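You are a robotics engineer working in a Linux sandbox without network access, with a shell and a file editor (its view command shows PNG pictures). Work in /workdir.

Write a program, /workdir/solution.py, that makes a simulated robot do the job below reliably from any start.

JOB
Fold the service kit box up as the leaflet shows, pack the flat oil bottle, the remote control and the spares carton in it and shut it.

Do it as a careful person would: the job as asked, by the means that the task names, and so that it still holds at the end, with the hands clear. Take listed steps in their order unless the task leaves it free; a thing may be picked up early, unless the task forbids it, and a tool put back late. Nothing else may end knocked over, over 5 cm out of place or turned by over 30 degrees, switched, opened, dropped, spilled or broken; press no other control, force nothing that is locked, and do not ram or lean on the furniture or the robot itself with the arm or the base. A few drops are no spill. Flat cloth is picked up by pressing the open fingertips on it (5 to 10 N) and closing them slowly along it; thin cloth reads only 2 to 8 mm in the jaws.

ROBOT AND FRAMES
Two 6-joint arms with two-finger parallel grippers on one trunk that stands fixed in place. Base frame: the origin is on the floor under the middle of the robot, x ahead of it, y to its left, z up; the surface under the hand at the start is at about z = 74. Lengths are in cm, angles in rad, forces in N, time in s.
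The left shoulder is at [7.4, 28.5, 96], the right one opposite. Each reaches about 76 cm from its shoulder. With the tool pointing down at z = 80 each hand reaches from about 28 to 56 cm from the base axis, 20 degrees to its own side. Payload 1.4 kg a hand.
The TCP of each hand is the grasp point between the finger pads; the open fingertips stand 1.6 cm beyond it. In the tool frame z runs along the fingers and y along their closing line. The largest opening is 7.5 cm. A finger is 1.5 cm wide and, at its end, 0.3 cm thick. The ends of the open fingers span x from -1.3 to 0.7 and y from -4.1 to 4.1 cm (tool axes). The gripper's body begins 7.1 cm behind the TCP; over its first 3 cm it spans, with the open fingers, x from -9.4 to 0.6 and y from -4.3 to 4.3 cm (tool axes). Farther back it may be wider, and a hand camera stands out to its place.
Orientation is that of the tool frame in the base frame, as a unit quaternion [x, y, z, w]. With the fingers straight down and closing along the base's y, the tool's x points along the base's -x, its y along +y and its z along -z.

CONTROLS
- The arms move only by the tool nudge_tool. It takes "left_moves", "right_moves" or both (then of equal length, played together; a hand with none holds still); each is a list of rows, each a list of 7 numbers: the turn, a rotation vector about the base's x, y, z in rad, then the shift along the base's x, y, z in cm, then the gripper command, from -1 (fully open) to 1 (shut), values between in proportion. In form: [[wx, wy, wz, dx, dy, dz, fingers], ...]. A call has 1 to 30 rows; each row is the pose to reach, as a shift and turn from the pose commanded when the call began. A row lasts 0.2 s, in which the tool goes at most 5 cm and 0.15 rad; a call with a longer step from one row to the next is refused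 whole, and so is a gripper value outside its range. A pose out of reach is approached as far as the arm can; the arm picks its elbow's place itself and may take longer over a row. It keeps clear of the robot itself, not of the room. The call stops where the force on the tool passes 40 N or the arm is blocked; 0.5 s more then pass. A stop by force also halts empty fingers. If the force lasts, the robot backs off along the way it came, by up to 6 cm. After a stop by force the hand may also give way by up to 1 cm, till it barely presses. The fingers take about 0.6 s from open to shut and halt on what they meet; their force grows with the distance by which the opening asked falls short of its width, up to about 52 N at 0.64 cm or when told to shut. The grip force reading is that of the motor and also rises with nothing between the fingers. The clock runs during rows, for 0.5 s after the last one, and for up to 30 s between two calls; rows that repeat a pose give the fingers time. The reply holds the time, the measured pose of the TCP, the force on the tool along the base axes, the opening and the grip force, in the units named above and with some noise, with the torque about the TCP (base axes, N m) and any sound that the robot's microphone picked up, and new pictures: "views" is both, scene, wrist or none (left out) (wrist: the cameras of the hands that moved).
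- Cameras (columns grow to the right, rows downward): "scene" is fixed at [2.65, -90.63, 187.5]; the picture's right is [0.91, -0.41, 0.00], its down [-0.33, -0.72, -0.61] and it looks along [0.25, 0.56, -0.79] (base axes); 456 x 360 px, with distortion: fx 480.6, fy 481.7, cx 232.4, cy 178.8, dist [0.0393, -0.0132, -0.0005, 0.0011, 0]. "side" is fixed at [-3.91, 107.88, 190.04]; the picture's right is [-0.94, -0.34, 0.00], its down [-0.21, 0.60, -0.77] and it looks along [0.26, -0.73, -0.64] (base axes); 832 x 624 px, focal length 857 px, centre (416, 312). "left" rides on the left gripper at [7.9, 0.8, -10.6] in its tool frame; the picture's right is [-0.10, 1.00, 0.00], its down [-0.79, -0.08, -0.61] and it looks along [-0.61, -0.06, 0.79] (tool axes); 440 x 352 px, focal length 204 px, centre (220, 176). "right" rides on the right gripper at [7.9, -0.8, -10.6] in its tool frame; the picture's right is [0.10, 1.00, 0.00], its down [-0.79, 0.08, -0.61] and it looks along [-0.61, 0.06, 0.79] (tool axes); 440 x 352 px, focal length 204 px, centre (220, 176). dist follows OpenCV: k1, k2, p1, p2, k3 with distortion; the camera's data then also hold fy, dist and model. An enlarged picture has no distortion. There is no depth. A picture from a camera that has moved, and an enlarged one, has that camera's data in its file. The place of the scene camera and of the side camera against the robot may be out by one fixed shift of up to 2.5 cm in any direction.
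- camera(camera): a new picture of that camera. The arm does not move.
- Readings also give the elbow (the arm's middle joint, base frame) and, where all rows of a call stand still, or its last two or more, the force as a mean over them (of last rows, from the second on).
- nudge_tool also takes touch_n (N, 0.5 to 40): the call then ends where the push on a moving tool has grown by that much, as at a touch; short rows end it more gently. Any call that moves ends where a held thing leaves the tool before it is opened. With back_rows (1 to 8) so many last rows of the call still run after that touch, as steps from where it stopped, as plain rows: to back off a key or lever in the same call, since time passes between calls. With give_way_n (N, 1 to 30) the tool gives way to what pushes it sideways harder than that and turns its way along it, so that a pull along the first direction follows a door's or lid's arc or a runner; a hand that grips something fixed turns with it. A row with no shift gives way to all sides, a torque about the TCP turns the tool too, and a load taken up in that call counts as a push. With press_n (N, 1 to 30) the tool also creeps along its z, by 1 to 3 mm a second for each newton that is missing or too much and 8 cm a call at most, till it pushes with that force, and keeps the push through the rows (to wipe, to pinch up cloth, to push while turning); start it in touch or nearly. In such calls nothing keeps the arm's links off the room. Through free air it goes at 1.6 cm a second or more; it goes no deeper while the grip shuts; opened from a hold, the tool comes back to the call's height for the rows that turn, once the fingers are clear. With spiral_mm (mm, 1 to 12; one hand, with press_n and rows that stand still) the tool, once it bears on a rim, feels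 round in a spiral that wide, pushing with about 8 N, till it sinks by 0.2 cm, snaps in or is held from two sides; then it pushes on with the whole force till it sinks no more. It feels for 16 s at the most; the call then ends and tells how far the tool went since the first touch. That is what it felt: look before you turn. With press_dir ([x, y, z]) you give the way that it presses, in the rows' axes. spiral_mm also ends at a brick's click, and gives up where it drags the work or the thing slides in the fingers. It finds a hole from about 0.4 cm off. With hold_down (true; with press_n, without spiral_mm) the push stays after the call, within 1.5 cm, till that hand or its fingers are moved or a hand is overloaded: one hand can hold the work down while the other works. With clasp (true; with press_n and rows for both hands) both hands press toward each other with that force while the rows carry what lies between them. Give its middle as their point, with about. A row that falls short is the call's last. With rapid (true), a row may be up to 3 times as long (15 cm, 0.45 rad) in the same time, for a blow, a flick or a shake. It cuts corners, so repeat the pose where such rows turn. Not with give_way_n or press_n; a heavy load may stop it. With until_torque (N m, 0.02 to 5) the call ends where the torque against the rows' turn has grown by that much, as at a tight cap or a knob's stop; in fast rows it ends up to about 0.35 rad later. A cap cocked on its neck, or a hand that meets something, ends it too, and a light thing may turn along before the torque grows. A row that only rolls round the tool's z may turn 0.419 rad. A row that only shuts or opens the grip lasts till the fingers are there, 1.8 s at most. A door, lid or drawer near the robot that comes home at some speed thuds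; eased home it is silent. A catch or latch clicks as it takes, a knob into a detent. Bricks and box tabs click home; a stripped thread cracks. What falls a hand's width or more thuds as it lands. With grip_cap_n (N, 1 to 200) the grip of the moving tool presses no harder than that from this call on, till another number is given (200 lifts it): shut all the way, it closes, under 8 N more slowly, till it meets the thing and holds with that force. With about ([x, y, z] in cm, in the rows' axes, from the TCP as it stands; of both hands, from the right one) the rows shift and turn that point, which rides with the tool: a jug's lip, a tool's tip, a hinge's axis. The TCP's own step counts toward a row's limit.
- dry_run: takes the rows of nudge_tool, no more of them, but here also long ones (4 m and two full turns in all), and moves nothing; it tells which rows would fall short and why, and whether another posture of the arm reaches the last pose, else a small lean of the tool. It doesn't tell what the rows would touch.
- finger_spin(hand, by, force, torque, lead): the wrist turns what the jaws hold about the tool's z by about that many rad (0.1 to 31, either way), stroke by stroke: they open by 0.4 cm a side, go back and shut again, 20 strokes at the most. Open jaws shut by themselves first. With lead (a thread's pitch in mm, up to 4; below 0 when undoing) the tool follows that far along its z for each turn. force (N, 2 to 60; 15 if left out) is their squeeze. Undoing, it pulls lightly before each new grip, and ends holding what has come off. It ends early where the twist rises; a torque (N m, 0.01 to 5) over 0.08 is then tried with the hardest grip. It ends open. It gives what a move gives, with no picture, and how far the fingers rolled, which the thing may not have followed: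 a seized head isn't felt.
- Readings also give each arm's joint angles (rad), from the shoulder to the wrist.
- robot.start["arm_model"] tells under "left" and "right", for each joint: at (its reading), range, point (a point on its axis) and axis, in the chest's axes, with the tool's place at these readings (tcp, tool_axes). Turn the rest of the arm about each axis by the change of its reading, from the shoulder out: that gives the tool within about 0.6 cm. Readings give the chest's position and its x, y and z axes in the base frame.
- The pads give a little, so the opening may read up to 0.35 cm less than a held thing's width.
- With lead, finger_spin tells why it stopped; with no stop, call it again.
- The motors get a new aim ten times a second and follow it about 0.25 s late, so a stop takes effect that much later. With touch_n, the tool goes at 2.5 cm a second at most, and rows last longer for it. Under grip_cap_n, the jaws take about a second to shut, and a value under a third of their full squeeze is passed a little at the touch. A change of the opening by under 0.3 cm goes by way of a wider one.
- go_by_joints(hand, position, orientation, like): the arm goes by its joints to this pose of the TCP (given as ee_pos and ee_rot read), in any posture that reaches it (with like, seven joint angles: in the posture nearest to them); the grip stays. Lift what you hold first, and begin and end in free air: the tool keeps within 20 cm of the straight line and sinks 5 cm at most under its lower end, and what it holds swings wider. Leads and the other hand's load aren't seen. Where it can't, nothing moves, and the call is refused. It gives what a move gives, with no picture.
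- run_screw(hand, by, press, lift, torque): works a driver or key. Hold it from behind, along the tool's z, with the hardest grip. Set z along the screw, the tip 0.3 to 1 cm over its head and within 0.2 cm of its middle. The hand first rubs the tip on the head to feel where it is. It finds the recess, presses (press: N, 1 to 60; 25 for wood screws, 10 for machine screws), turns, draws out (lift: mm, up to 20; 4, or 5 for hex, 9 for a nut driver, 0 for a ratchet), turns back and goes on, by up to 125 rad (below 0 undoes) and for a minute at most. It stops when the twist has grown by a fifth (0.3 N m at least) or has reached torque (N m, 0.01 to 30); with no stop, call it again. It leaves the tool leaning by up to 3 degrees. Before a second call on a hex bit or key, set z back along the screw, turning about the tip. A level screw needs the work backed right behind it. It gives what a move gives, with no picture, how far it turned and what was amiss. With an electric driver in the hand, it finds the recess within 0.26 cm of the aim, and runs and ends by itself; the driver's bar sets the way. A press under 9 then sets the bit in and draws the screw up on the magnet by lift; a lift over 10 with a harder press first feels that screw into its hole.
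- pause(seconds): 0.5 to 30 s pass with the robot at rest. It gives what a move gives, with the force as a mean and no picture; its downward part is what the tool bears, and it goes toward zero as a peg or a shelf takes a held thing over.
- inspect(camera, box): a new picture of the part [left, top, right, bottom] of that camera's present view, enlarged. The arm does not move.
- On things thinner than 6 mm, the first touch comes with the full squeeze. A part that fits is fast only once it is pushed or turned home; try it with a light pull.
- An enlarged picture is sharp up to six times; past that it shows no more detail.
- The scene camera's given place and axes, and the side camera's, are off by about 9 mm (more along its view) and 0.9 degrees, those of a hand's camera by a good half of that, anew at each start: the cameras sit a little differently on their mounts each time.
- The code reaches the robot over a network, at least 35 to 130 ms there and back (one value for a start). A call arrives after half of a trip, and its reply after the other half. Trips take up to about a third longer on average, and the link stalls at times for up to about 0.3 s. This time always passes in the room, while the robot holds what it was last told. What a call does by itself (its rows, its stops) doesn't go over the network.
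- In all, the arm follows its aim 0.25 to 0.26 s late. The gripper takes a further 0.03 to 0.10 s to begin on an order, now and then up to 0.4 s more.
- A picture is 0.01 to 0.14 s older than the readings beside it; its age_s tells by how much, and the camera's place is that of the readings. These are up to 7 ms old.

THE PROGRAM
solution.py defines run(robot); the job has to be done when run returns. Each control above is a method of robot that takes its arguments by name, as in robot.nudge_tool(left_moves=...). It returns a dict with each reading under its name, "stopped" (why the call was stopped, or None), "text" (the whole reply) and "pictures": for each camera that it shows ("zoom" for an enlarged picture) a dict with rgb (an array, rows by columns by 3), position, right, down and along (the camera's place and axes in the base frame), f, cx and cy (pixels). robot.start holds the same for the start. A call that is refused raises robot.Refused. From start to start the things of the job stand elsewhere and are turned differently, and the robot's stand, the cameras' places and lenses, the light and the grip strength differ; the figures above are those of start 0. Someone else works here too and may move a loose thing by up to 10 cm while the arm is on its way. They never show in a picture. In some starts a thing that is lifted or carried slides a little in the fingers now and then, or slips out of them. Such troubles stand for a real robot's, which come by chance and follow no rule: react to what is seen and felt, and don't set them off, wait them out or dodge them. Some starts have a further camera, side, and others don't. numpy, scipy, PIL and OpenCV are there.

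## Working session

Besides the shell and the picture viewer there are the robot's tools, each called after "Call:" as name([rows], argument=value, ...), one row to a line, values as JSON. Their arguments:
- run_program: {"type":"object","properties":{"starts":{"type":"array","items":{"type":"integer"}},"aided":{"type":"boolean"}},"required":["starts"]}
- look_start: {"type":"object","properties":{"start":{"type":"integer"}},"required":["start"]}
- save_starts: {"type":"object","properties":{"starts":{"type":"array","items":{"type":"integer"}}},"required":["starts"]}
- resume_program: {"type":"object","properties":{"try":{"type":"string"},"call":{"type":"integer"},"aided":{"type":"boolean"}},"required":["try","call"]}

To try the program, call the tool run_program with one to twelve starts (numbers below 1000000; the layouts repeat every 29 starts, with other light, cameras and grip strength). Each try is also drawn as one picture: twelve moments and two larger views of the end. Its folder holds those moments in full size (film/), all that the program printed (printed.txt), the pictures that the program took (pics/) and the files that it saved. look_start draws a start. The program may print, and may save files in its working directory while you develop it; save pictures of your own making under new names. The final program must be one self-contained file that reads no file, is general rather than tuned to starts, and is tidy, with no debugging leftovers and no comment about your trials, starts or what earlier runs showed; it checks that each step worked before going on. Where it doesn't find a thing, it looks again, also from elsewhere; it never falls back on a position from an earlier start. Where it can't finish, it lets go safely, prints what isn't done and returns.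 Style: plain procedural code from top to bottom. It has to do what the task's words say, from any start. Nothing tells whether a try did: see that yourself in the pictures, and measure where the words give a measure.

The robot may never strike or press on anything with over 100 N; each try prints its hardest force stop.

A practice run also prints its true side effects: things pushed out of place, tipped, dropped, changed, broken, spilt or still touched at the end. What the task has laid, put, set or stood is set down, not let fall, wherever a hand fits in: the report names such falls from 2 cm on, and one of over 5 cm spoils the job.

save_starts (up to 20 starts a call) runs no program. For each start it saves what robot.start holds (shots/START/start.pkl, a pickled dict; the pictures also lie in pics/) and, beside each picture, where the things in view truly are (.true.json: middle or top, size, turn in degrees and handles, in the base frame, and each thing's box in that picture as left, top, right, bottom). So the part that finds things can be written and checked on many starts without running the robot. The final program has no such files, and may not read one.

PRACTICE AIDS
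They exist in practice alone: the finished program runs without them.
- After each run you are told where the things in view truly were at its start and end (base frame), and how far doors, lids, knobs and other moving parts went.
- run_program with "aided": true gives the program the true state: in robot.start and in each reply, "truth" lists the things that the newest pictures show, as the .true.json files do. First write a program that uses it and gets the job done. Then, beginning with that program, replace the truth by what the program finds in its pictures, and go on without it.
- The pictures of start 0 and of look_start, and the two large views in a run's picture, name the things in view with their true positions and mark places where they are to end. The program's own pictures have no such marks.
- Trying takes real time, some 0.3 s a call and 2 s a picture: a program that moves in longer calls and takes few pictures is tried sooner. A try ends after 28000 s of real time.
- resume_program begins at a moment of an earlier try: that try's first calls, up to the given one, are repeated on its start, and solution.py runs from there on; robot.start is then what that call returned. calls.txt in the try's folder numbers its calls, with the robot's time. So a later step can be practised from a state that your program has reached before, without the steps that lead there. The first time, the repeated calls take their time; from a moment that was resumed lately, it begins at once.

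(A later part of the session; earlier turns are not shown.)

```bash
cd /workdir && cat dev/p4_fold.py
```

```text
# ---------------------------------------------------------------- folding

LENGTH = {'side': 4.82, 'wing': 4.05, 'flap': 3.92, 'ear': 5.98, 'rear': 5.53, 'inner': 4.64, 'front': 10.1}
# Force (N) at the free edge under which a crease gives way.
YIELD = {'side': 4.7, 'wing': 5.2, 'flap': 7, 'front': 3}


def crease(name):
    """A point of a panel's crease, its axis, the way the unfolded panel lies from it, and the inner normal there."""
    parent, point, axis, _ = PANELS[name]
    R, t = panel_frames(S['est'])[parent]
    return t + R @ vec(*point, 0), R @ axis, R @ cross(Z, axis), R[:, 2]


def askew(axis, out, tilt, lean, finger):
    """Fingers down across a crease: tilted over it, leaning along it, the given finger on the outside."""
    return turn(axis, tilt) @ turn(out, lean) @ tool_axes(-Z, finger * out)


def pinch_up(name, places, press=19):
    """One fingertip stands just inside the crease while the other takes the panel's edge up."""
    at, axis, out, up = crease(name)
    span = LENGTH[name.strip('+-')] + 0.45
    along = box_dir(*np.abs(PANELS[name][2]))

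    def pose(place, lean, finger, tilt, w, force=0):
        return aim(at + place * along - 0.45 * out + CARD / 2 * up, askew(axis, out, tilt * DEG, lean, finger),
                   w, -finger, -force * Z)

    hand, option = choose(lambda hand, *o: [pose(*o, -4, span + 0.7, press), pose(*o, 27, span, press)],
                          (places, np.arange(-0.4, 0.41, 0.1), (1, -1)),
                          lambda hand, place, lean, finger: 0.01 * abs(place - np.mean(places)) + 0.9 * lean ** 2)
    say('pinch', name, hand, option)
    withdraw(OTHER[hand])
    start = pose(*option, -4, span + 0.7)
    travel(hand, above(hand, start, 7))
    move(**{hand: above(hand, start, 0.7)}, grip_cap_n=15)
    settle(hand)
    move(step=0.4, still=2, **{hand: [start, {'f': -press * Z, 'e': 0.6 * start['e']}]}); trace(hand)
    move(still=4, **{hand: {**pose(*option, -4, span, press), 'w': span - 1.4, 'e': 0.6 * start['e']}}); trace(hand)
    move(**{hand: {**pose(*option, 27, span, press), 'w': span - 1.4}}, views=V); trace(hand)
    move(still=2, **{hand: {'w': span + 0.9}})
    move(step=1.5, **{hand: [{'f': np.zeros(3)}, above(hand, pose(*option, 15, span + 0.9), 7)]}, grip_cap_n=200, views=V); trace(hand)


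def take_hold(hand, hold):
    travel(hand, above(hand, hold, 7))
    move(**{hand: above(hand, hold, 0.5)})
    move(still=2, **{hand: hold})


def let_go(hand):
    move(**{hand: [{'f': np.zeros(3)}, above(hand, S['goal'][hand], 7)]})


def push_over(name, places, spots, angle, wait, forces=()):
    """The other hand holds the card while a finger takes a raised panel over to the angle."""
    at, axis, out, up = crease(name)
    length, need = LENGTH[name.strip('+-')], YIELD[name.strip('+-')]
    along = box_dir(*np.abs(PANELS[name][2]))
    edge = on_panel('inner', 0, -18.3)[0] - at if name == 'front' else turn(axis, S['est'][name][0]) @ out
    begin = np.arctan2(edge @ up, edge @ out) / DEG
    lap = min(length * np.sin(begin * DEG), 1.4)

    def pose(place, tilt, lean, finger, a, off=0.0):
        ray, normal = turn(axis, a * DEG) @ out, turn(axis, a * DEG) @ up
        if a < 90:
            tip = length * ray - CARD / 2 * normal - np.interp(a, (45, 80), (lap, 1.4)) * up + off * out
            f = need * np.clip((a - begin) / max(begin + 5, 14), 0, 1) * normal - np.interp(a, (30, 60, 90), (7.5, 3.5, 0)) * ray
        else:
            tip, f = (length - 1.4) * ray - (CARD / 2 + off) * normal, 1.2 * need * normal
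        return aim(at + place * along + tip, askew(axis, out, tilt, lean, finger), 6.5, finger, f * (off == 0))

    hand, option, hold = choose_pair(lambda hand, *o: [pose(*o, begin, 0.8), pose(*o, 35), pose(*o, 90), pose(*o, angle)],
                                     (places, (-0.06, -0.13, -0.2), np.arange(-0.6, 0.61, 0.15), (1, -1)),
                                     lambda hand, place, tilt, lean, finger: 0.015 * abs(place - np.mean(places)) + 0.5 * lean ** 2 + 0.3 * tilt,
                                     spots, 22, {name: 90}, {name: angle})
    say('push', name, hand, option, 'hold', box_frame()[1].T @ (hold['p'] - on_box(0, 0)), hold['R'][:, 2])
    withdraw()
    take_hold(OTHER[hand], hold); trace(OTHER[hand])
    start = pose(*option, begin, 0.7)
    travel(hand, above(hand, start, 7))
    move(**{hand: above(hand, start, 0.6)})
    settle(hand)
    low = 0.0
    if begin < 15:
        move(step=0.4, still=2, **{hand: {**start, 'f': -2.5 * Z}}); trace(hand)
        low = miss(hand)[2]
    raised = lambda goal: {**goal, 'p': goal['p'] + low * Z}
    first = raised(pose(*option, begin))
    move(step=0.35, **{hand: [raised(start), {**first, 'f': -2 * out}, {'f': -5 * out}]}, views=V); trace(hand)
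    move(step=0.5, **{hand: [raised(pose(*option, a)) for a in (begin + 6, begin + 14, begin + 24)]}, views=V); trace(hand)
    upto = min(angle, 136) if forces else angle
    push(hand, [pose(*option, a) for a in np.r_[np.linspace(min(begin + 38, upto), upto, int((upto - begin) / 20)), upto]], views=V)
    for k, force in enumerate(forces):
        goal = pose(*option, min(angle, 140 + 4 * k))
        move(step=0.5, still=3, **{hand: {**goal, 'f': force * unit(goal['f'])}}, views=V); trace(hand)
    call('pause', seconds=wait); trace(OTHER[hand])
    back = np.linspace(angle, 0.55 * angle, 4)
    move(step=1, **{hand: [pose(*option, a, 0.1) for a in back[1:]] + [above(hand, pose(*option, back[-1] - 10, 1), 6)]}, views=V)
    trace(hand)
    let_go(OTHER[hand])
    return hand


def on_panel(name, x, y, angle=None):
    """A point of the flat blank, and the card's inner normal there, with that panel at an angle."""
    R, t = panel_frames(S['est'] if angle is None else {**S['est'], name: vec(angle * DEG)})[name]
    return t + R @ vec(x, y, 0), R[:, 2]


# Points on the shut fingers, from their tips in tool axes.
SHUT = np.array([(x, side * np.interp(h, (0, 3, 7), (0.25, 0.7, 2.3)), -h) for h in np.arange(0, 7, 0.25)
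                 for x in np.linspace(0.5, -0.5 - 0.87 * h, 5) for side in (1, -1)])


def turn_ear(name, angle, wait):
    """The shut fingers go round the corner and take the ear in with them."""
    sx, sy = (1 if '+' in name else -1), (1 if 'rear' in name else -1)
    begin = S['est'][name][0] / DEG

    frame = lambda a: panel_frames({**S['est'], name: vec(a * DEG)})[name]
    frames = {a: frame(a) for a in (begin, 8, 22, 38, 58, 65, 78, 90, 100, 120, angle)}

    def touch(R, a):
        """The fingertips' place on the blank, and from there to the point of the fingers that meets the ear."""
        share = np.clip(a / 70, 0, 1)
        place = vec(sx * (11.3 + 1.7 * share), sy * (13.1 - 1.4 * share), 0)
        points = SHUT @ R.T @ frames[a][0]
        points = points[(np.abs(place + points)[:, :2] < (14.85, 13.8)).all(1)]
        return place, points[points[:, 2].argmax()]

    def pose(hand, lean, roll, swing, a, off=0.0, force=0.0):
        R, (axes, origin) = natural(hand, on_box(sx * 10, sy * 9), lean, roll, swing), frames[a]
        place, lead = touch(R, a)
        return aim(origin + axes @ (place - (CARD / 2 + lead[2] + off) * Z), R, f=force * axes[:, 2])

    def cost(hand, lean, roll, swing):
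        R = natural(hand, on_box(sx * 10, sy * 9), lean, roll, swing)
        high = max(abs(sum(touch(R, a))[0]) - 10.15 for a in (8, 22, 38))
        return 0.15 * (lean ** 2 + swing ** 2) + 0.3 * max(high - 2.3, 0) + 0.08 * touch(R, angle)[1][2]

    hand, option, hold = choose_pair(lambda hand, *o: [pose(hand, *o, begin, 1), pose(hand, *o, 58), pose(hand, *o, angle)],
                                     ((-0.15, 0.05, 0.25, 0.45, 0.65), np.arange(-1.8, 1.9, 0.3), (-0.5, -0.25, 0, 0.25, 0.5)), cost,
                                     base_spots(-sx * vec(-4, 0, 4), -sy * vec(-2, 2, 6), 0, 0, 0.005), 20)
    say('high', [round(abs(sum(touch(pose(hand, *option, 8)['R'], a))[0]) - 10.15, 1) for a in (8, 22, 38)], touch(pose(hand, *option, 8)['R'], angle)[1])
    say('ear', name, hand, option, 'hold', box_frame()[1].T @ (hold['p'] - on_box(0, 0)), hold['R'][:, 2])
    withdraw()
    take_hold(OTHER[hand], hold)
    start = pose(hand, *option, begin, 1)
    travel(hand, above(hand, start, 6))
    move(**{hand: start})
    push(hand, [pose(hand, *option, a, 0, 1.5) for a in (8, 22, 38, 58, 78, 100, 120, angle, angle)], most=6, views=V)
    call('pause', seconds=wait)
    move(step=1, **{hand: [pose(hand, *option, a, 0.1) for a in (120, 90, 65)] + [above(hand, pose(hand, *option, 65), 6)]}, views=V)
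    trace(hand)
    let_go(OTHER[hand])


def stand_up(name):
    """One fingertip holds the base down while the other finger presses a side wall upright."""
    at, axis, out, up = crease(name)

    def pose(place, tilt, lean, finger, w, force=0):
        R = askew(axis, out, tilt, lean, finger)
        return aim(at + place * box_dir(0, 1) - 1.5 * out + CARD / 2 * up, R, w, -finger, -force * Z)

    hand, option = choose(lambda hand, *o: [pose(*o, 4.5, 10), above(hand, pose(*o, 4.5), 7)],
                          ((-2, 0, 2), (0.03, 0.1, 0.2, 0.3), np.arange(-0.6, 0.61, 0.15), (1, -1)),
                          lambda hand, place, tilt, lean, finger: 0.01 * abs(place) + 0.4 * lean ** 2 + 0.3 * tilt)
    say('stand', name, hand, option)
    withdraw(OTHER[hand])
    travel(hand, above(hand, pose(*option, 5), 8))
    move(**{hand: [pose(*option, 5), pose(*option, 5, 10)]}, views=V); trace(hand)
    shut = 1.5 * np.cos(option[1]) - 4.7 * np.sin(option[1]) - 0.2
    move(step=0.5, still=4, **{hand: pose(*option, max(shut, 0.5), 10)}, grip_cap_n=4, views=V); trace(hand)
    move(step=0.7, **{hand: [pose(*option, 4.5, 10), pose(*option, 4.5)]}, grip_cap_n=200)
    move(**{hand: above(hand, pose(*option, 4.5), 8)}, views=V); trace(hand)


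def roll_front():
    """One finger raises the front wall and takes the inner wall over the ears; then both squeeze it home."""
    axis, out = box_dir(-1, 0), box_dir(0, -1)
    bent = [S['est'][name][0] / DEG for name in ('front', 'top', 'inner')]

    def pose(place, lean, finger, angles, tilt, f, off=0.0):
        est = {**S['est'], **{n: vec(a * DEG) for n, a in zip(('front', 'top', 'inner'), angles)}}
        R, t = panel_frames(est)['inner']
        tip = t + R @ vec(place, np.interp(sum(angles), (100, 150), (-16.0, -17.0)), -CARD / 2) + off * out
        w = np.interp(sum(angles), (80, 110), (2, 5.5))
        if sum(angles) > 190:
            w = (on_box(0, -8.3) - tip) @ out / np.cos(tilt * DEG)
        return aim(tip, askew(axis, out, tilt * DEG, lean, finger), w, -finger, box_dir(0, *f))

    def way(hand, *o):
        return [pose(*o, bent, -25, (0, 0), 3.3), pose(*o, bent, -25, (0, 0)), pose(*o, (70, bent[1] + 4, bent[2] + 4), -22, (1.5, 0)),
                pose(*o, (87, bent[1] + 9, bent[2] + 9), -15, (3, -1)), pose(*o, (90, 28, 16), -15, (4, -4)),
                pose(*o, (90, 52, 20), -15, (3, -6.5)), pose(*o, (90, 72, 22), -15, (2.5, -8)),
                pose(*o, (90, 90, 26), -15, (2.5, -8)), pose(*o, (90, 95, 38), -12, (3, -8)),
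                pose(*o, (90, 95, 55), -6, (3, -6)), pose(*o, (90, 92, 75), -2, (3, -4)), pose(*o, (90, 90, 90), 0, (3, -3))]

    hand, option, hold = choose_pair(lambda *o: way(*o)[::2], ((-1.5, 0, 1.5), np.arange(-0.45, 0.46, 0.15), (1, -1)),
                                     lambda hand, place, lean, finger: 0.01 * abs(place) + 0.5 * lean ** 2,
                                     base_spots((-3, 0, 3), (1, 3, 5, 7), 0, 0), 22)
    say('roll', hand, option, 'hold', box_frame()[1].T @ (hold['p'] - on_box(0, 0)), hold['R'][:, 2])
    goals = way(hand, *option)
    withdraw()
    take_hold(OTHER[hand], hold); trace(OTHER[hand])
    travel(hand, above(hand, goals[0], 5))
    move(**{hand: goals[0]}, views=V); trace(hand)
    push(hand, goals[1:], views=V, gain=0.4)
    move(still=4, **{hand: {'w': 0}}, views=V); trace(hand)
    peek()
    move(still=2, **{hand: [{'w': 3, 'f': np.zeros(3)}]}, views=V); trace(hand)
    move(**{hand: above(hand, S['goal'][hand], 11)}, views=V); trace(hand)
    let_go(OTHER[hand])


def stroke(name, places, angle, wait):
    """One fingertip holds the card down inside the crease while the other finger takes the panel up.
    Once the panel stands high enough, the fingers press it over to the angle; then the answer is True."""
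    length = LENGTH[name.strip('+-')]
    rests = S['est'][name][0]
    flat = rests < 8 * DEG
    inside = min(6.6 - length * np.cos(rests), 2.2 if flat else 3.6 + max(angle - 155, 0) / 30)
    stop = lambda tilt: 90 + tilt + np.arcsin(min((inside * np.cos(tilt * DEG) - 0.54) / length, 1)) / DEG
    tilts = np.arange(15, 31)
    last = 22 if flat else np.interp(angle, [stop(t) for t in tilts], tilts)

    def pose(place, lean, finger, tilt, w, press=0.0):
        at, axis, out, up = crease(name)
        tip = at + place * box_dir(*np.abs(PANELS[name][2])) - inside * out + CARD / 2 * up
        return {**aim(tip, askew(axis, out, tilt * DEG, lean, finger), w + 0.6, -finger, -press * (Z + 0.07 * out)), 'w': w}

    hand, (*option, top) = choose(
        lambda hand, place, lean, finger, top: [pose(place, lean, finger, -3, 6.5, 21), pose(place, lean, finger, top, 4, 21)],
        (places, (0,) if rests < 14 * DEG else np.arange(-0.4, 0.41, 0.1), (1, -1), (last, last - 4, last - 8)),
        lambda hand, place, lean, finger, top: 0.01 * abs(place - np.mean(places)) + 0.9 * lean ** 2 - 0.02 * top)
    say('stroke', name, hand, option, top, 'inside', inside, 'rests', rests / DEG)
    withdraw(OTHER[hand])
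    width = lambda: S['reply'][hand + '_grip_width'] + 0.1
    w, first = min(inside + length * np.cos(rests) + 0.7, OPEN), -3 if flat else 0
    start = pose(*option, first, w)
    travel(hand, above(hand, start, 6))
    move(**{hand: above(hand, start, 0.7)})
    settle(hand)
    share = 0.7 if flat else 1
    move(step=0.4, **{hand: [start, {'f': pose(*option, first, w, 21)['f'], 'e': share * start['e']}]})
    goal = pose(*option, first, w - 1, 21)
    move(still=6, grip_cap_n=13, **{hand: {**goal, 'w': 0, 'e': share * goal['e']}}, views=V); trace(hand)
    lap = max(length * np.sin(rests - first * DEG) - inside * np.sin(first * DEG) - 0.3 * flat, 0.1)
    for tilt in np.linspace(first, top, 4)[1:]:
        bend = np.arcsin(min((lap + inside * np.sin(tilt * DEG)) / length, 1))
        w = min(length * np.cos(bend) + inside * np.cos(tilt * DEG) - 0.3, width())
        move(still=2, **{hand: {**pose(*option, tilt, w, 21), 'w': 0}}, views=V); trace(hand)
        if width() < 0.5:
            break
    over = rests > 20 * DEG and 0.5 < width() < inside * np.cos(top * DEG) + 0.2 * length
    if over:
        move(step=0.5, still=5, grip_cap_n=24, **{hand: {**pose(*option, top, 1.2, 21), 'w': 0}}, views=V); trace(hand)
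        call('pause', seconds=wait)
        move(step=0.7, **{hand: [pose(*option, top, 4.5, 15), pose(*option, 10, 5.5, 5)]})
    else:
        move(step=1, **{hand: pose(*option, tilt, OPEN, 10)})
    move(grip_cap_n=200, **{hand: [{'f': np.zeros(3)}, above(hand, pose(*option, 10, S['goal'][hand]['w']), 7)]}, views=V); trace(hand)
    sync()
    return over


def fold(name, places, angle, least):
    for _ in range(8):
        if S['est'][name][0] > least * DEG:
            return
        stroke(name, places, angle, 12)
```

```bash
cd /workdir && cat dev/p5_pack.py dev/d0.py dev/build.py dev/out.sh dev/e35.py
```

```text
# ---------------------------------------------------------------- moving the box, packing, shutting

def drag(target, walls):
    """A hand takes one of the upright walls and slides the box to the target (x, y, turn)."""
    now = S['est']['box'].copy()

    def pose(hand, name, place, lean, finger, share, w=0.0):
        origin, axes = box_frame({**S['est'], 'box': now + share * (target - now)})
        _, point, axis, _ = PANELS[name]
        R = axes @ askew(axis, cross(Z, axis), 0, lean, finger)
        return aim(origin + axes @ (vec(*point, 2.2) + place * np.abs(axis)), R, w)

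    hand, option = choose(lambda hand, *o: [pose(hand, *o, 0), pose(hand, *o, 1), pose(hand, *o, 0.5)],
                          (walls, (-3, 0, 3), np.arange(-0.6, 0.61, 0.15), (1, -1)),
                          lambda hand, name, place, lean, finger: 0.01 * abs(place) + 0.2 * lean ** 2)
    say('drag', hand, option)
    withdraw(OTHER[hand])
    start = pose(hand, *option, 0, 4)
    travel(hand, above(hand, start, 7))
    move(**{hand: start})
    move(still=3, **{hand: {'w': 0}}, grip_cap_n=30, views=V); trace(hand)
    move(step=1.5, **{hand: [pose(hand, *option, share) for share in np.linspace(0.1, 1, 10)]}, views=V); trace(hand)
    settle(hand)
    move(still=2, **{hand: {'w': 4}}, grip_cap_n=200)
    move(**{hand: above(hand, S['goal'][hand], 7)}, views=V); trace(hand)
    S['est']['box'] = target.copy()


# name: width, length, height, and its place across the box
ITEMS = {'oil bottle': (3.8, 10.7, 2.0, (-5.9, 0)), 'remote control': (3.6, 9.6, 1.7, (5.9, 0)), 'spares carton': (4.4, 6.6, 2.0, (0, 3))}


def carry(name, place, heading):
    """Take a thing across its width and set it down at a place, its width along the heading."""
    width = ITEMS[name][0]
    x, y, angle = S['items'][name]
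    centre = vec(x, y, S['est']['table'][0])

    def pose(at, angle, way, lean, w, swing=0.0):
        R = tool_axes(-Z, way * turn(Z, angle)[:, 0]) @ turn(X, swing) @ turn(Y, lean)
        return aim(at + Z * (0.45 + 0.5 * abs(lean)) + 0.6 * np.tan(lean) * unit(R[:, 0] * vec(1, 1, 0)), R, w)

    def ends(hand, first, second, lean, swing):
        return [pose(centre, angle, first, lean, width + 2.6, swing), pose(place, heading, second, lean, width + 1)]

    hand, option = choose(ends, ((1, -1), (1, -1), np.arange(-0.75, 0.76, 0.15), (-0.2, 0, 0.2)),
                          lambda hand, first, second, lean, swing: 0.3 * lean ** 2 + 3 * swing ** 2)
    say('carry', name, hand, option)
    take, put = ends(hand, *option)
    withdraw(OTHER[hand])
    travel(hand, above(hand, take, 9))
    move(**{hand: above(hand, take, 2.5)})
    settle(hand)
    move(step=1, **{hand: take}, views=V); trace(hand)
    move(still=4, **{hand: {'w': 0}}, grip_cap_n=20); trace(hand)
    move(**{hand: above(hand, {**take, 'w': 0}, 10)}, views=V); trace(hand)
    travel(hand, above(hand, {**put, 'w': 0}, 10))
    move(**{hand: above(hand, {**put, 'w': 0}, 5.5)})
    settle(hand)
    move(step=1, **{hand: [{**put, 'w': 0}, {'f': -3 * Z}]}, views=V); trace(hand)
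    move(still=3, **{hand: {'w': put['w'], 'f': np.zeros(3)}}, grip_cap_n=200); trace(hand)
    move(**{hand: above(hand, put, 10)}, views=V); trace(hand)


def lid_frames(angle):
    """The panels' frames with the lid turned by an angle from lying flat: first the back wall rises, then the lid bends."""
    return panel_frames({**S['est'], 'back': vec(min(angle, 90) * DEG), 'lid': vec(max(angle - 90, 0) * DEG)})


def bear_on(frame, place, R, edge):
    """Where the shut fingers' tips are when they touch a lid panel from outside, over a place on it."""
    axes, origin = frame
    points = SHUT @ R.T @ axes
    lead = points[(place[1] + points[:, 1] > edge[0]) & (place[1] + points[:, 1] < edge[1]), 2].max()
    return origin + axes @ vec(*place, -CARD / 2 - lead), lead


POSTURES = ((-0.15, 0.05, 0.25, 0.45, 0.65), np.arange(-1.8, 1.9, 0.3), (-0.5, -0.25, 0, 0.25, 0.5))


def raise_back():
    """One hand takes the flap and lifts the lid and the back wall by it."""
    frames = {a: lid_frames(a)['flap'] for a in (0, 8, 16, 24, 32, 40, 48)}
    bent = S['est']['flap'][0] / DEG - 90

    def pose(hand, place, lean, finger, lag, a, w=0.0, force=0.0):
        axes, origin = frames[a]
        R = askew(box_dir(1, 0), box_dir(0, 1), (bent + a * lag) * DEG, lean, finger)
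        return aim(origin + axes @ vec(place, 29.2, 0), R, w, f=force * turn(box_dir(1, 0), a * DEG) @ Z)

    hand, option, hold = choose_pair(lambda hand, *o: [pose(hand, *o, a) for a in (0, 48, 24)],
                                     ((-4, 0, 4), np.arange(-0.6, 0.61, 0.15), (1, -1), (1, 0.85, 0.7)),
                                     lambda hand, place, lean, finger, lag: 0.005 * abs(place) + 0.3 * lean ** 2 - 0.3 * lag,
                                     base_spots((-4, 0, 4), (-3, 0), 0, 0), 16)
    say('raise', hand, option, 'hold', box_frame()[1].T @ (hold['p'] - on_box(0, 0)), hold['R'][:, 2])
    withdraw()
    take_hold(OTHER[hand], hold)
    start = pose(hand, *option, 0, 4)
    travel(hand, above(hand, start, 7))
    move(**{hand: start})
    move(still=5, grip_cap_n=25, **{hand: {'w': 0}}, views=V); trace(hand)
    for part in ((8, 16, 24), (32, 40, 48)):
        move(step=1.2, **{hand: [pose(hand, *option, a, 0, 1.5) for a in part]}, views=V); trace(hand)
    call('pause', seconds=8)
    move(step=1.2, **{hand: [pose(hand, *option, a) for a in (40, 32, 24)]}, views=V); trace(hand)
    move(still=2, grip_cap_n=200, **{hand: {'w': 3}})
    away = S['goal'][hand]['p'] - 4.5 * S['goal'][hand]['R'][:, 2]
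    move(**{hand: [{'p': away}, {'p': away + 4 * Z}]}, views=V); trace(hand)
    let_go(OTHER[hand])


def shut_lid():
    """The shut fingers take the lid up and over; the other hand holds the box down till the lid nears it."""
    begin = (S['est']['back'][0] + S['est']['lid'][0]) / DEG
    frames = {a: lid_frames(a)['lid'] for a in (30, 45, 60, 75, 90, 105, 118, 130, 140, 150, 158, 164, 170, 175, 180)}
    frames[begin] = panel_frames(S['est'])['lid']

    def pose(hand, lean, roll, swing, a, off=0.0, force=2.0):
        R = natural(hand, on_box(0, 5), lean, roll, swing)
        tip, lead = bear_on(frames[a], (0, np.interp(a, (20, 60), (27.4, 26.2))), R, (13, 28.3))
        return {**aim(tip - off * frames[a][0][:, 2], R, f=force * frames[a][0] @ vec(0, -np.interp(a, (30, 60), (1.5, 0)), 1)), 'lead': lead}

    hand, option, hold = choose_pair(lambda hand, *o: [pose(hand, *o, a) for a in (begin, 90, 118, 150, 180)], POSTURES,
                                     lambda hand, lean, roll, swing: 0.15 * (lean ** 2 + swing ** 2) + 0.1 * pose(hand, lean, roll, swing, 90)['lead'],
                                     base_spots((0,), (-4, -2.5), 0, 0), 16, {'back': 90}, {'back': 90, 'lid': 28}, shared=3)
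    say('shut', hand, option, 'hold', box_frame()[1].T @ (hold['p'] - on_box(0, 0)), hold['R'][:, 2])
    withdraw()
    take_hold(OTHER[hand], hold)
    start = pose(hand, *option, begin, 1.5, 0)
    travel(hand, above(hand, start, 6))
    move(**{hand: start})
    for part in ((begin, 30), (45, 60, 75), (90, 105, 118)):
        move(step=1.2, **{hand: [pose(hand, *option, a) for a in part if a >= begin]}, views=V); trace(hand)
    back = {**hold, 'p': hold['p'] - 9 * hold['R'][:, 2], 'f': np.zeros(3)}
    move(**{OTHER[hand]: [{'f': np.zeros(3)}, back]}, views=V); trace(hand)
    withdraw(OTHER[hand])
    for a in (130, 140, 150, 158, 164, 170, 175, 180):
        move(step=1, **{hand: pose(hand, *option, a)}, views=V); trace(hand)
    peek()
    for force in (5, 9, 14):
        move(still=2, **{hand: pose(hand, *option, 180, 0, force)}, views=V); trace(hand)
    call('pause', seconds=5)
    move(step=0.5, **{hand: [{'f': np.zeros(3)}, above(hand, S['goal'][hand], 2)]}, views=V); trace(hand)
    move(**{hand: above(hand, S['goal'][hand], 12)}, views=V); trace(hand)

# ======== development harness
import pickle, time, traceback, base64
LOG = []
_call = call
def call(name, **args):
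    r = _call(name, **args)
    S['n'] = S.get('n', 0) + 1
    rec = {k: v for k, v in r.items() if k not in ('pictures', 'text')}
    rec['pics'] = {c: {a: b for a, b in p.items() if a != 'rgb'} for c, p in (r.get('pictures') or {}).items()}
    for c, p in (r.get('pictures') or {}).items():
        cv2.imwrite('c%03d_%s.png' % (S['n'], c), p['rgb'][:, :, ::-1])
    LOG.append((S['n'], name, args, rec, pickle.dumps({k: v for k, v in S.items() if k not in ('robot', 'reply') and not k.startswith('_')})))
    if r.get('stopped'): say('STOP', r['stopped'][:110])
    snd = [l for l in r['text'].split('\n') if l and name == 'nudge_tool' and not l.startswith(('left_', 'right_', 'chest', 'time_s')) and 'joints allow' not in l and 'stops so far' not in l and not r.get('stopped')]
    if snd: say('NOTE', snd)
    return r
def say(*a):
    with open('out.txt', 'a') as f: f.write('[%d] ' % S.get('n', 0) + ' '.join(str(np.round(x, 2)) if isinstance(x, (np.ndarray, float)) else str(x) for x in a) + '\n')
NAMES = {'left side': 'side-', 'right side': 'side+', 'left front ear': 'ear-', 'right front ear': 'ear+', 'left back ear': 'rear-', 'right back ear': 'rear+', 'front wall': 'front', 'wall top': 'top', 'inner wall': 'inner', 'back wall': 'back', 'lid': 'lid', 'lid flap': 'flap', 'left lid wing': 'wing-', 'right lid wing': 'wing+'}
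def things(r):
    out = {}
    for x in r.get('truth') or []:
        n = x['name'].replace('service kit ', '').replace('box ', '')
        out[NAMES.get(n, n)] = x
    return out
def true_box(T):
    b = T['box']; a = np.radians(b['yaw']); num = []
    for n in ('front', 'back'):
        if n in T: num.append((vec(*T[n]['pivot']) - b['centre']) * (1 if n == 'back' else -1))
    for n in ('side+', 'side-'):
        if n in T: num.append(turn(Z, np.pi / 2) @ (vec(*T[n]['pivot']) - b['centre']) * (1 if n == 'side+' else -1))
    if num:
        d = np.sum(num, 0); a2 = np.arctan2(-d[0], d[1]); a += np.clip((a2 - a + np.pi) % (2 * np.pi) - np.pi, -.009, .009)
    return vec(*b['centre'][:2], a)
def hinges(r):
    T = things(r)
    b = ' box %s %s t%s' % (T['box']['centre'], T['box']['yaw'], T['box']['tilt']) if 'box' in T else ''
    if b == S.get('_b'): b = ''
    elif b: S['_b'] = b
    return ' '.join('%s=%.0f' % (n, T[n]['now']) for n in CREASES if n in T and abs(T[n]['now']) > 0.5) + b
def show(h, tag=''):
    r = S['reply']; o, A = box_frame()
    f = lambda v, k=1: ','.join('%.*f' % (k, x) for x in v)
    say(tag, h[0].upper(), 'goal', f(A.T @ (S['goal'][h]['p'] - o)), 'miss', f(A.T @ miss(h), 2), 'F', f(A.T @ vec(*r.get(h + '_mean force', r[h + '_ft_force']))), 'w', r[h + '_grip_width'], hinges(r))
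def zoom(cam='side', P=None, rad=16):
    p = S['cams'][cam]; P = on_box(0, 0, 3) if P is None else P
    L = (P - p['position']) @ picture_axes(p); u, v = p['f'] * L[:2] / L[2] + [p['cx'], p['cy']]; s = p['f'] * rad / L[2]
    H, W = (624, 832) if cam == 'side' else (360, 456)
    return call('inspect', camera=cam, box=[int(max(0, u - s * 1.3)), int(max(0, v - s)), int(min(W, u + s * 1.3)), int(min(H, v + s))])
def peek(tag='', cam='side', P=None, rad=16):
    r = zoom(cam, P, rad); say(tag, 'peek', hinges(r)); return things(r)
def run(robot):
    np.set_printoptions(suppress=True, linewidth=200)
    try:
        if RESUME:
            S.update(pickle.loads(base64.b64decode(RESUME))); S['robot'] = robot; S['reply'] = robot.start
            for g in S['goal'].values(): g.setdefault('e', 0.0)
        else:
            pickle.dump({k: v for k, v in robot.start.items()}, open('start.pkl', 'wb'))
            S['cams'] = {c: {a: b for a, b in p.items() if a != 'rgb'} for c, p in robot.start['pictures'].items()}
        main(robot)
    except Exception:
        say(traceback.format_exc())
    finally:
        pickle.dump(LOG, open('log.pkl', 'wb'))
def tips(h, tag=''):
    r = S['reply']; o, A = box_frame(); p, R = hand_pose(h); w = r[h + '_grip_width']
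    f = lambda v, k=1: ','.join('%.*f' % (k, x) for x in v)
    t = sorted([A.T @ (p + s * w / 2 * R[:, 1] - o) for s in (1, -1)], key=lambda v: v[0] if abs((A.T @ R[:, 1])[0]) > abs((A.T @ R[:, 1])[1]) else v[1])
    z = A.T @ R[:, 2]
    say(tag, h[0].upper(), f(t[0], 2), '|', f(t[1], 2), 'tilt', f(np.degrees(np.arctan2(z[:2], -z[2])), 0), 'w', w, 'ff', r[h + '_finger_force'],
        'F', f(A.T @ vec(*r.get(h + '_mean force', r[h + '_ft_force']))), 'M', f(A.T @ vec(*r[h + '_ft_torque']), 2), hinges(r))
def best(h, p, z, y):
    return max((tool_axes(z, s * y) for s in (1, -1)), key=lambda R: room(h, dict(p=p, R=R)))
def sync(r=None):
    T = things(r or S['reply'])
    if 'box' in T:
        b = true_box(T); S['est']['box'] = S['gauge'] + b
    for n in CREASES:
        if n in T: S['est'][n] = vec(np.radians(T[n]['now']))
def deg(n): return float(np.degrees(S['est'][n][0]))
V = 'wrist'
def trace(h, tag=''):
    r = S['reply']; o, A = box_frame(); g = S['goal'][h]; R = hand_pose(h)[1]
    f = lambda v, k=1: ','.join('%.*f' % (k, x) for x in v)
    z = A.T @ R[:, 2]; want = g['p'] + g['e'] * g['R'][:, 1]
    say(tag, h[0].upper(), f(A.T @ (want - o)), 'miss', f(A.T @ (fingertip(h) - want), 2), 'tilt', f(np.degrees(np.arctan2(z[:2], -z[2])), 0), 'w', r[h + '_grip_width'], '%.0fN' % r[h + '_finger_force'],
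        'f', f(A.T @ g['f']), 'F', f(A.T @ vec(*r.get(h + '_mean force', r[h + '_ft_force']))), hinges(r))
def begin(robot):
    start_estimates(robot.start); start_arms(robot)
    tb = true_box(things(robot.start)); S['est']['box'] = tb.copy()
    for h in HANDS: pass
    say('agree', survey()); S['gauge'] = S['est']['box'] - tb; say('gauge', S['gauge'], S['est']['table'])
def base_spots(xs, ys, x0, y0, k=0.01):
    return [(k * np.hypot(x - x0, y - y0), on_box(x, y, CARD)) for x in xs for y in ys]
def sync_items(r=None):
    for n, x in things(r or S['reply']).items():
        for k in ITEMS:
            if n.endswith(k): S.setdefault('items', {})[k] = vec(*x['centre'][:2], np.radians(x['yaw']))
def gauge_items():
    """true item places -> the estimates' frame"""
    tb = S['est']['box'] - S['gauge']
    return {k: np.r_[(turn(Z, S['gauge'][2]) @ vec(*(v[:2] - tb[:2]), 0))[:2] + S['est']['box'][:2], v[2] + S['gauge'][2]] for k, v in S['items'].items()}
"""build.py exp.py [run_dir call]  -> solution.py"""
import sys,glob,pickle,base64
src=''.join(open(f).read() for f in sorted(glob.glob('/workdir/dev/p[0-9]_*.py')))+open('/workdir/dev/d0.py').read()
res='None'
if len(sys.argv)>2:
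    L=pickle.load(open(sys.argv[2]+'/log.pkl','rb')); n=int(sys.argv[3])
    off=L[-1][0]-int(open(sys.argv[2]+'/calls.txt').read().strip().split('\n')[-1].split()[0])
    st=pickle.loads([l for l in L if l[0]==n+off][0][4]); st['n']=n; print('offset',off,[l[1] for l in L if l[0]==n+off])
    res=repr(base64.b64encode(pickle.dumps(st)).decode())
src+='\nRESUME = '+res+'\n'+open(sys.argv[1]).read()
compile(src,'solution.py','exec')
open('/workdir/solution.py','w').write(src)
cat /workdir/runs/$1*/out.txt | sed -E -e "s/ (${2:-zzz})[+-]?=-?[0-9]+//g" -e 's/np.float64//g' -e 's/([0-9]\.[0-9]{2})[0-9]{6,}(e-[0-9]+)?/\1/g' | cut -c1-${3:-190}
def main(robot):
    sync()
    fold('wing+', (19, 21, 23, 25), 156, 88)
    withdraw(); peek('wing', P=on_box(0, 20)); sync()
    raise_back(); withdraw(); peek(); sync()
    S['items'] = {'oil bottle': vec(42.3, -39.9, 101 * DEG), 'remote control': vec(30.0, -34.9, -107 * DEG), 'spares carton': vec(29.1, 28.0, 167 * DEG)}
    S['items'] = gauge_items()
    for name in ITEMS:
        carry(name, on_box(*ITEMS[name][3], CARD), S['est']['box'][2])
    withdraw(); peek(); sync()
```

Call:
resume_program(try="046_start7", call=457, aided=true)

```text
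start 7: the program ran to its end; ended at 1226 s after 77 calls; force stops 0; side effects: none; picture: runs/047_start7/film.png
truly, at the start (base frame, cm): service kit box middle [41.3, -7.9, 74.1], turned -10.0 degrees; flat oil bottle middle [42.3, -39.9, 75.0], turned 101.0 degrees; service kit box inside top [41.3, -7.7, 74.3], turned -10.0 degrees; remote control middle [30.0, -34.9, 74.8], turned -107.0 degrees; spares carton middle [30.3, 27.5, 75.0], turned -177.0 degrees; service kit box left back ear middle [30.9, 4.7, 74.1], turned to 0.0 degrees (shut 90.0, open 0.0); service kit box inner wall middle [38.4, -23.6, 74.1], turned to -0.0 degrees (shut 90.0, open 0.0); service kit box wall top middle [38.9, -21.0, 74.1], turned to -0.0 degrees (shut 90.0, open 0.0); service kit box front wall middle [39.4, -18.3, 74.1], turned to -0.0 degrees (shut 90.0, open 0.0); service kit box left side middle [28.9, -5.6, 74.1], turned to 0.0 degrees (shut 90.0, open 0.0); service kit box left front ear middle [27.0, -16.2, 74.1], turned to -0.0 degrees (shut 90.0, open 0.0); service kit box left lid wing middle [33.7, 14.8, 74.1], turned to 0.0 degrees (shut 90.0, open 0.0); service kit box back wall middle [43.2, 2.5, 74.1], turned to -0.0 degrees (shut 90.0, open 0.0); service kit box right front ear middle [51.7, -20.7, 74.1], turned to -0.0 degrees (shut 90.0, open 0.0); service kit box lid middle [45.0, 12.4, 74.1], turned to 0.0 degrees (shut 90.0, open 0.0); service kit box right side middle [53.7, -10.1, 74.1], turned to 0.0 degrees (shut 90.0, open 0.0)
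truly, at the end (base frame, cm): service kit box middle [37.6, -11.8, 74.2], turned 19.0 degrees; flat oil bottle middle [42.3, -39.9, 75.0], turned 101.0 degrees; service kit box inside top [37.5, -11.7, 74.3], turned 19.0 degrees; remote control middle [30.0, -34.9, 74.8], turned -107.0 degrees; spares carton middle [29.1, 28.0, 75.0], turned 167.0 degrees; red lead middle [31.0, 46.7, 74.3]; service kit box wall top middle [40.1, -19.3, 79.0], turned to 80.0 degrees (shut 90.0, open 0.0); service kit box front wall middle [40.2, -19.6, 76.6], turned to 89.5 degrees (shut 90.0, open 0.0); service kit box inner wall middle [40.0, -18.9, 76.7], turned to 99.1 degrees (shut 90.0, open 0.0); service kit box lid flap middle [28.8, 14.6, 76.1], turned to 102.2 degrees (shut 90.0, open 0.0); service kit box left side middle [28.0, -15.0, 76.6], turned to 89.7 degrees (shut 90.0, open 0.0); red plug middle [28.6, 57.3, 74.6], turned 0.0 degrees; red plug middle [33.4, 57.3, 74.6], turned 0.0 degrees; service kit box right lid wing middle [40.1, 11.1, 76.0], turned to 91.8 degrees (shut 90.0, open 0.0); brown lead middle [40.0, 56.2, 74.3]; service kit box lid middle [31.0, 7.7, 74.1], turned to 0.0 degrees (shut 90.0, open 0.0)
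truly, parts that move: service kit box left back ear turns from 90 (shut) to 0 (open) degrees: 0 at the start, 0 to 75.6 on the way, 75.2 at the end; service kit box inner wall turns from 90 (shut) to 0 (open) degrees: -0 at the start, -0 to 99.2 on the way, 99.1 at the end; service kit box wall top turns from 90 (shut) to 0 (open) degrees: -0 at the start, -0 to 80 on the way, 80 at the end; service kit box front wall turns from 90 (shut) to 0 (open) degrees: -0 at the start, -0 to 89.5 on the way, 89.5 at the end; service kit box left side turns from 90 (shut) to 0 (open) degrees: 0 at the start, 0 to 90 on the way, 89.7 at the end; service kit box left front ear turns from 90 (shut) to 0 (open) degrees: -0 at the start, -0 to -0 on the way, -0 at the end; service kit box left lid wing turns from 90 (shut) to 0 (open) degrees: 0 at the start, 0 to 156.1 on the way, 92.9 at the end; service kit box back wall turns from 90 (shut) to 0 (open) degrees: -0 at the start, -0.4 to -0 on the way, -0 at the end
```

```bash
cd /workdir && sh dev/out.sh 047 'front|top|inner|side|ear|rear'
```

```text
[457] stroke wing+ left [21, (0.19), 1] 30.0 inside 2.87 rests 23.1
[464]  L 6.8,21.0,0.3 miss -0.15,-0.25,-0.35 tilt -0,10 w 5.92 9N f -1.5,0.0,-21.0 F 3.1,-0.3,20.2 flap=103 wing+=24 wing-=93 box [39.0, -8.5, 74.2] 1.0 t0
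[465]  L 6.8,21.0,0.3 miss -0.12,-0.34,-0.35 tilt 10,10 w 5.52 9N f -1.5,0.0,-21.0 F 3.1,0.2,20.6 flap=102 wing+=41 wing-=93
[466]  L 6.8,21.0,0.3 miss 0.48,-0.46,-0.42 tilt 21,10 w 4.44 7N f -1.5,0.0,-21.0 F 3.2,1.0,19.6 flap=102 wing+=51 wing-=93
[467]  L 6.8,21.0,0.3 miss 1.09,-0.56,-0.53 tilt 32,10 w 3.46 16N f -1.5,0.0,-21.0 F 6.6,1.1,16.2 flap=102 wing+=55 wing-=93 box [38.9, -8.7, 74.2] 2.0 t0
[469]  L 6.8,21.0,7.3 miss -0.48,0.29,-0.34 tilt 9,12 w 7.5 0N f 0.0,0.0,0.0 F -2.0,1.1,0.2 flap=102 wing+=27 wing-=93 box [38.4, -8.7, 74.2] 3.0 t0
[469] stroke wing+ left [21, (0.19), 1] 30.0 inside 2.98 rests 26.7
[475]  L 6.7,21.0,0.3 miss -0.06,-0.51,-0.36 tilt -1,9 w 5.92 8N f -1.5,0.0,-21.0 F 1.8,1.2,18.3 flap=102 wing+=28 wing-=93
[476]  L 6.7,21.0,0.3 miss 0.07,-0.69,-0.33 tilt 10,9 w 5.3 8N f -1.5,0.0,-21.0 F 3.1,-0.0,19.4 flap=102 wing+=45 wing-=93
[477]  L 6.7,21.0,0.3 miss 0.74,-0.84,-0.38 tilt 21,9 w 4.18 7N f -1.5,0.0,-21.0 F 3.9,0.8,17.5 flap=102 wing+=58 wing-=93 box [38.4, -8.8, 74.2] 3.0 t0
[478]  L 6.7,21.0,0.3 miss 1.03,-0.94,-0.51 tilt 31,9 w 3.28 12N f -1.5,0.0,-21.0 F 7.0,0.4,14.9 flap=102 wing+=62 wing-=93 box [38.2, -9.1, 74.2] 4.0 t0
[479]  L 6.7,21.0,0.3 miss -0.19,-1.00,-0.57 tilt 30,9 w 0.26 20N f -1.5,0.0,-21.0 F 3.4,0.7,19.9 flap=102 wing+=119 wing-=93 box [38.4, -9.6, 74.2] 8.0 t0
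[482]  L 6.7,21.0,7.3 miss -0.30,0.17,-0.06 tilt 10,11 w 5.48 0N f 0.0,0.0,0.0 F -0.0,-0.1,-1.2 flap=102 wing+=71 wing-=93 box [38.3, -9.6, 74.2] 8.0 t0
[482] stroke wing+ left [21, (-1.11), 1] 21.44 inside 3.63 rests 70.6
[489]  L 6.1,21.0,0.3 miss -0.68,-0.32,-0.31 tilt -1,-1 w 3.1 15N f -1.5,-0.0,-21.0 F 1.1,-0.1,18.9 flap=102 wing+=90 wing-=93
[490]  L 6.1,21.0,0.3 miss -0.12,-0.46,-0.34 tilt 6,-2 w 3.04 11N f -1.5,-0.0,-21.0 F 3.4,-0.8,19.2 flap=102 wing+=100 wing-=93
[491]  L 6.1,21.0,0.3 miss -0.29,-0.49,-0.33 tilt 13,-2 w 2.68 10N f -1.5,-0.0,-21.0 F 2.5,-0.6,18.5 flap=102 wing+=122 wing-=93
[492]  L 6.1,21.0,0.3 miss -0.36,-0.50,-0.37 tilt 20,-2 w 1.78 5N f -1.5,-0.0,-21.0 F 2.1,-1.3,18.7 flap=102 wing+=147 wing-=93
[493]  L 6.1,21.0,0.3 miss 1.14,-0.57,0.28 tilt 24,-2 w 0.24 25N f -1.5,-0.0,-21.0 F 4.1,0.8,17.1 flap=102 wing+=115 wing-=93 box [38.7, -10.0, 74.2] 10.0 t0
[496]  L 6.1,21.0,7.3 miss 0.13,0.14,0.07 tilt 10,-0 w 5.52 0N f 0.0,0.0,0.0 F 0.2,-0.1,-0.2 flap=102 wing+=77 wing-=93 box [38.4, -10.2, 74.2] 11.0 t0
[496] stroke wing+ left [21, (-1.11), 1] 21.44 inside 3.63 rests 76.6
[500]  L 6.1,21.0,0.3 miss -0.57,-0.23,-0.35 tilt -2,-1 w 3.38 12N f -1.5,0.0,-21.0 F 1.2,0.2,18.9 flap=102 wing+=90 wing-=93
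[501]  L 6.1,21.0,0.3 miss -0.19,-0.43,-0.26 tilt 6,-2 w 3.22 12N f -1.5,0.0,-21.0 F 3.4,-0.8,19.0 flap=102 wing+=111 wing-=93
[502]  L 6.1,21.0,0.3 miss -0.38,-0.47,-0.26 tilt 13,-2 w 2.54 4N f -1.5,0.0,-21.0 F 2.4,-0.4,18.4 flap=102 wing+=138 wing-=93
[503]  L 6.1,21.0,0.3 miss -0.14,-0.39,-0.42 tilt 20,-2 w 1.72 8N f -1.5,0.0,-21.0 F 3.2,-0.5,17.5 flap=102 wing+=146 wing-=93
[504]  L 6.1,21.0,0.3 miss 0.47,-0.75,-0.32 tilt 22,-2 w 0.24 26N f -1.5,0.0,-21.0 F 3.7,1.5,16.0 flap=102 wing+=113 wing-=93 box [38.3, -11.0, 74.2] 15.0 t0
[507]  L 6.1,21.0,7.3 miss 0.03,0.20,0.11 tilt 10,0 w 5.5 0N f 0.0,0.0,0.0 F 0.3,0.3,-0.8 flap=102 wing+=80 wing-=93 box [37.8, -11.2, 74.2] 15.0 t0
[507] stroke wing+ left [21, (-1.11), 1] 21.44 inside 3.63 rests 80.5
[511]  L 6.1,21.0,0.3 miss -0.40,-0.33,-0.33 tilt -1,-1 w 3.18 15N f -1.5,0.0,-21.0 F 1.6,0.4,19.1 flap=102 wing+=91 wing-=93
[512]  L 6.1,21.0,0.3 miss -0.16,-0.44,-0.28 tilt 6,-2 w 3.08 8N f -1.5,0.0,-21.0 F 2.8,-0.7,19.5 flap=102 wing+=106 wing-=93
[513]  L 6.1,21.0,0.3 miss -0.40,-0.56,-0.31 tilt 13,-2 w 2.32 8N f -1.5,0.0,-21.0 F 2.2,-1.0,18.1 flap=102 wing+=141 wing-=93
[514]  L 6.1,21.0,0.3 miss 0.12,-0.53,-0.36 tilt 21,-2 w 1.62 9N f -1.5,0.0,-21.0 F 2.6,-0.6,17.8 flap=102 wing+=142 wing-=93
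[515]  L 6.1,21.0,0.3 miss 1.22,-0.66,0.27 tilt 24,-2 w 0.24 26N f -1.5,0.0,-21.0 F 4.0,0.5,18.3 flap=102 wing+=115 wing-=93 box [38.1, -11.5, 74.2] 17.0 t0
[518]  L 6.1,21.0,7.3 miss -0.08,0.12,0.03 tilt 10,-1 w 5.48 0N f 0.0,0.0,0.0 F -0.3,-0.8,-0.6 flap=102 wing+=82 wing-=93 box [37.7, -11.8, 74.2] 18.0 t0
[518] stroke wing+ left [21, (-1.11), 1] 21.44 inside 3.63 rests 81.7
[525]  L 6.1,21.0,0.3 miss -0.43,-0.42,-0.26 tilt -1,-1 w 3.4 14N f -1.5,-0.0,-21.0 F 1.7,-0.5,18.9 flap=102 wing+=91 wing-=93
[526]  L 6.1,21.0,0.3 miss -0.34,-0.47,-0.27 tilt 6,-2 w 3.2 12N f -1.5,-0.0,-21.0 F 3.1,-1.1,19.2 flap=102 wing+=115 wing-=93
[527]  L 6.1,21.0,0.3 miss -0.61,-0.44,-0.30 tilt 13,-2 w 2.54 5N f -1.5,-0.0,-21.0 F 2.1,-1.3,19.3 flap=102 wing+=143 wing-=93
[528]  L 6.1,21.0,0.3 miss -0.58,-0.56,-0.35 tilt 20,-2 w 1.76 10N f -1.5,-0.0,-21.0 F 2.0,-0.6,17.0 flap=102 wing+=153 wing-=93
[529]  L 6.1,21.0,0.3 miss 0.07,-0.57,-0.12 tilt 22,-2 w 1.64 21N f -1.5,-0.0,-21.0 F 2.3,-0.5,19.1 flap=102 wing+=153 wing-=93
[532]  L 6.1,21.0,7.3 miss -0.13,0.05,0.04 tilt 10,-0 w 5.46 0N f 0.0,0.0,0.0 F 0.0,-0.2,-1.5 flap=102 wing+=92 wing-=93 box [37.6, -11.8, 74.2] 19.0 t0
[534] wing peek flap=102 wing+=92
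[534] Traceback (most recent call last):
  File "solution.py", line 1221, in run
    main(robot)
    ~~~~^^^^^^^
  File "solution.py", line 1270, in main
    raise_back(); withdraw(); peek(); sync()
    ~~~~~~~~~~^^
  File "solution.py", line 1106, in raise_back
    hand, option, hold = choose_pair(lambda hand, *o: [pose(hand, *o, a) for a in (0, 48, 24)],
                         ~~~~~~~~~~~^^^^^^^^^^^^^^^^^^^^^^^^^^^^^^^^^^^^^^^^^^^^^^^^^^^^^^^^^^^
                                     ((-4, 0, 4), np.arange(-0.6, 0.61, 0.15), (1, -1), (1, 0.85, 0.7)),
                                     ^^^^^^^^^^^^^^^^^^^^^^^^^^^^^^^^^^^^^^^^^^^^^^^^^^^^^^^^^^^^^^^^^^^
                                     lambda hand, place, lean, finger, lag: 0.005 * abs(place) + 0.3 * lean ** 2 - 0.3 * lag,
                                     ^^^^^^^^^^^^^^^^^^^^^^^^^^^^^^^^^^^^^^^^^^^^^^^^^^^^^^^^^^^^^^^^^^^^^^^^^^^^^^^^^^^^^^^^
                                     base_spots((-4, 0, 4), (-3, 0), 0, 0), 16)
                                     ^^^^^^^^^^^^^^^^^^^^^^^^^^^^^^^^^^^^^^^^^^
  File "solution.py", line 661, in choose_pair
    raise Trouble('the two hands cannot reach the work together')
<run_path>.Trouble: the two hands cannot reach the work together
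```

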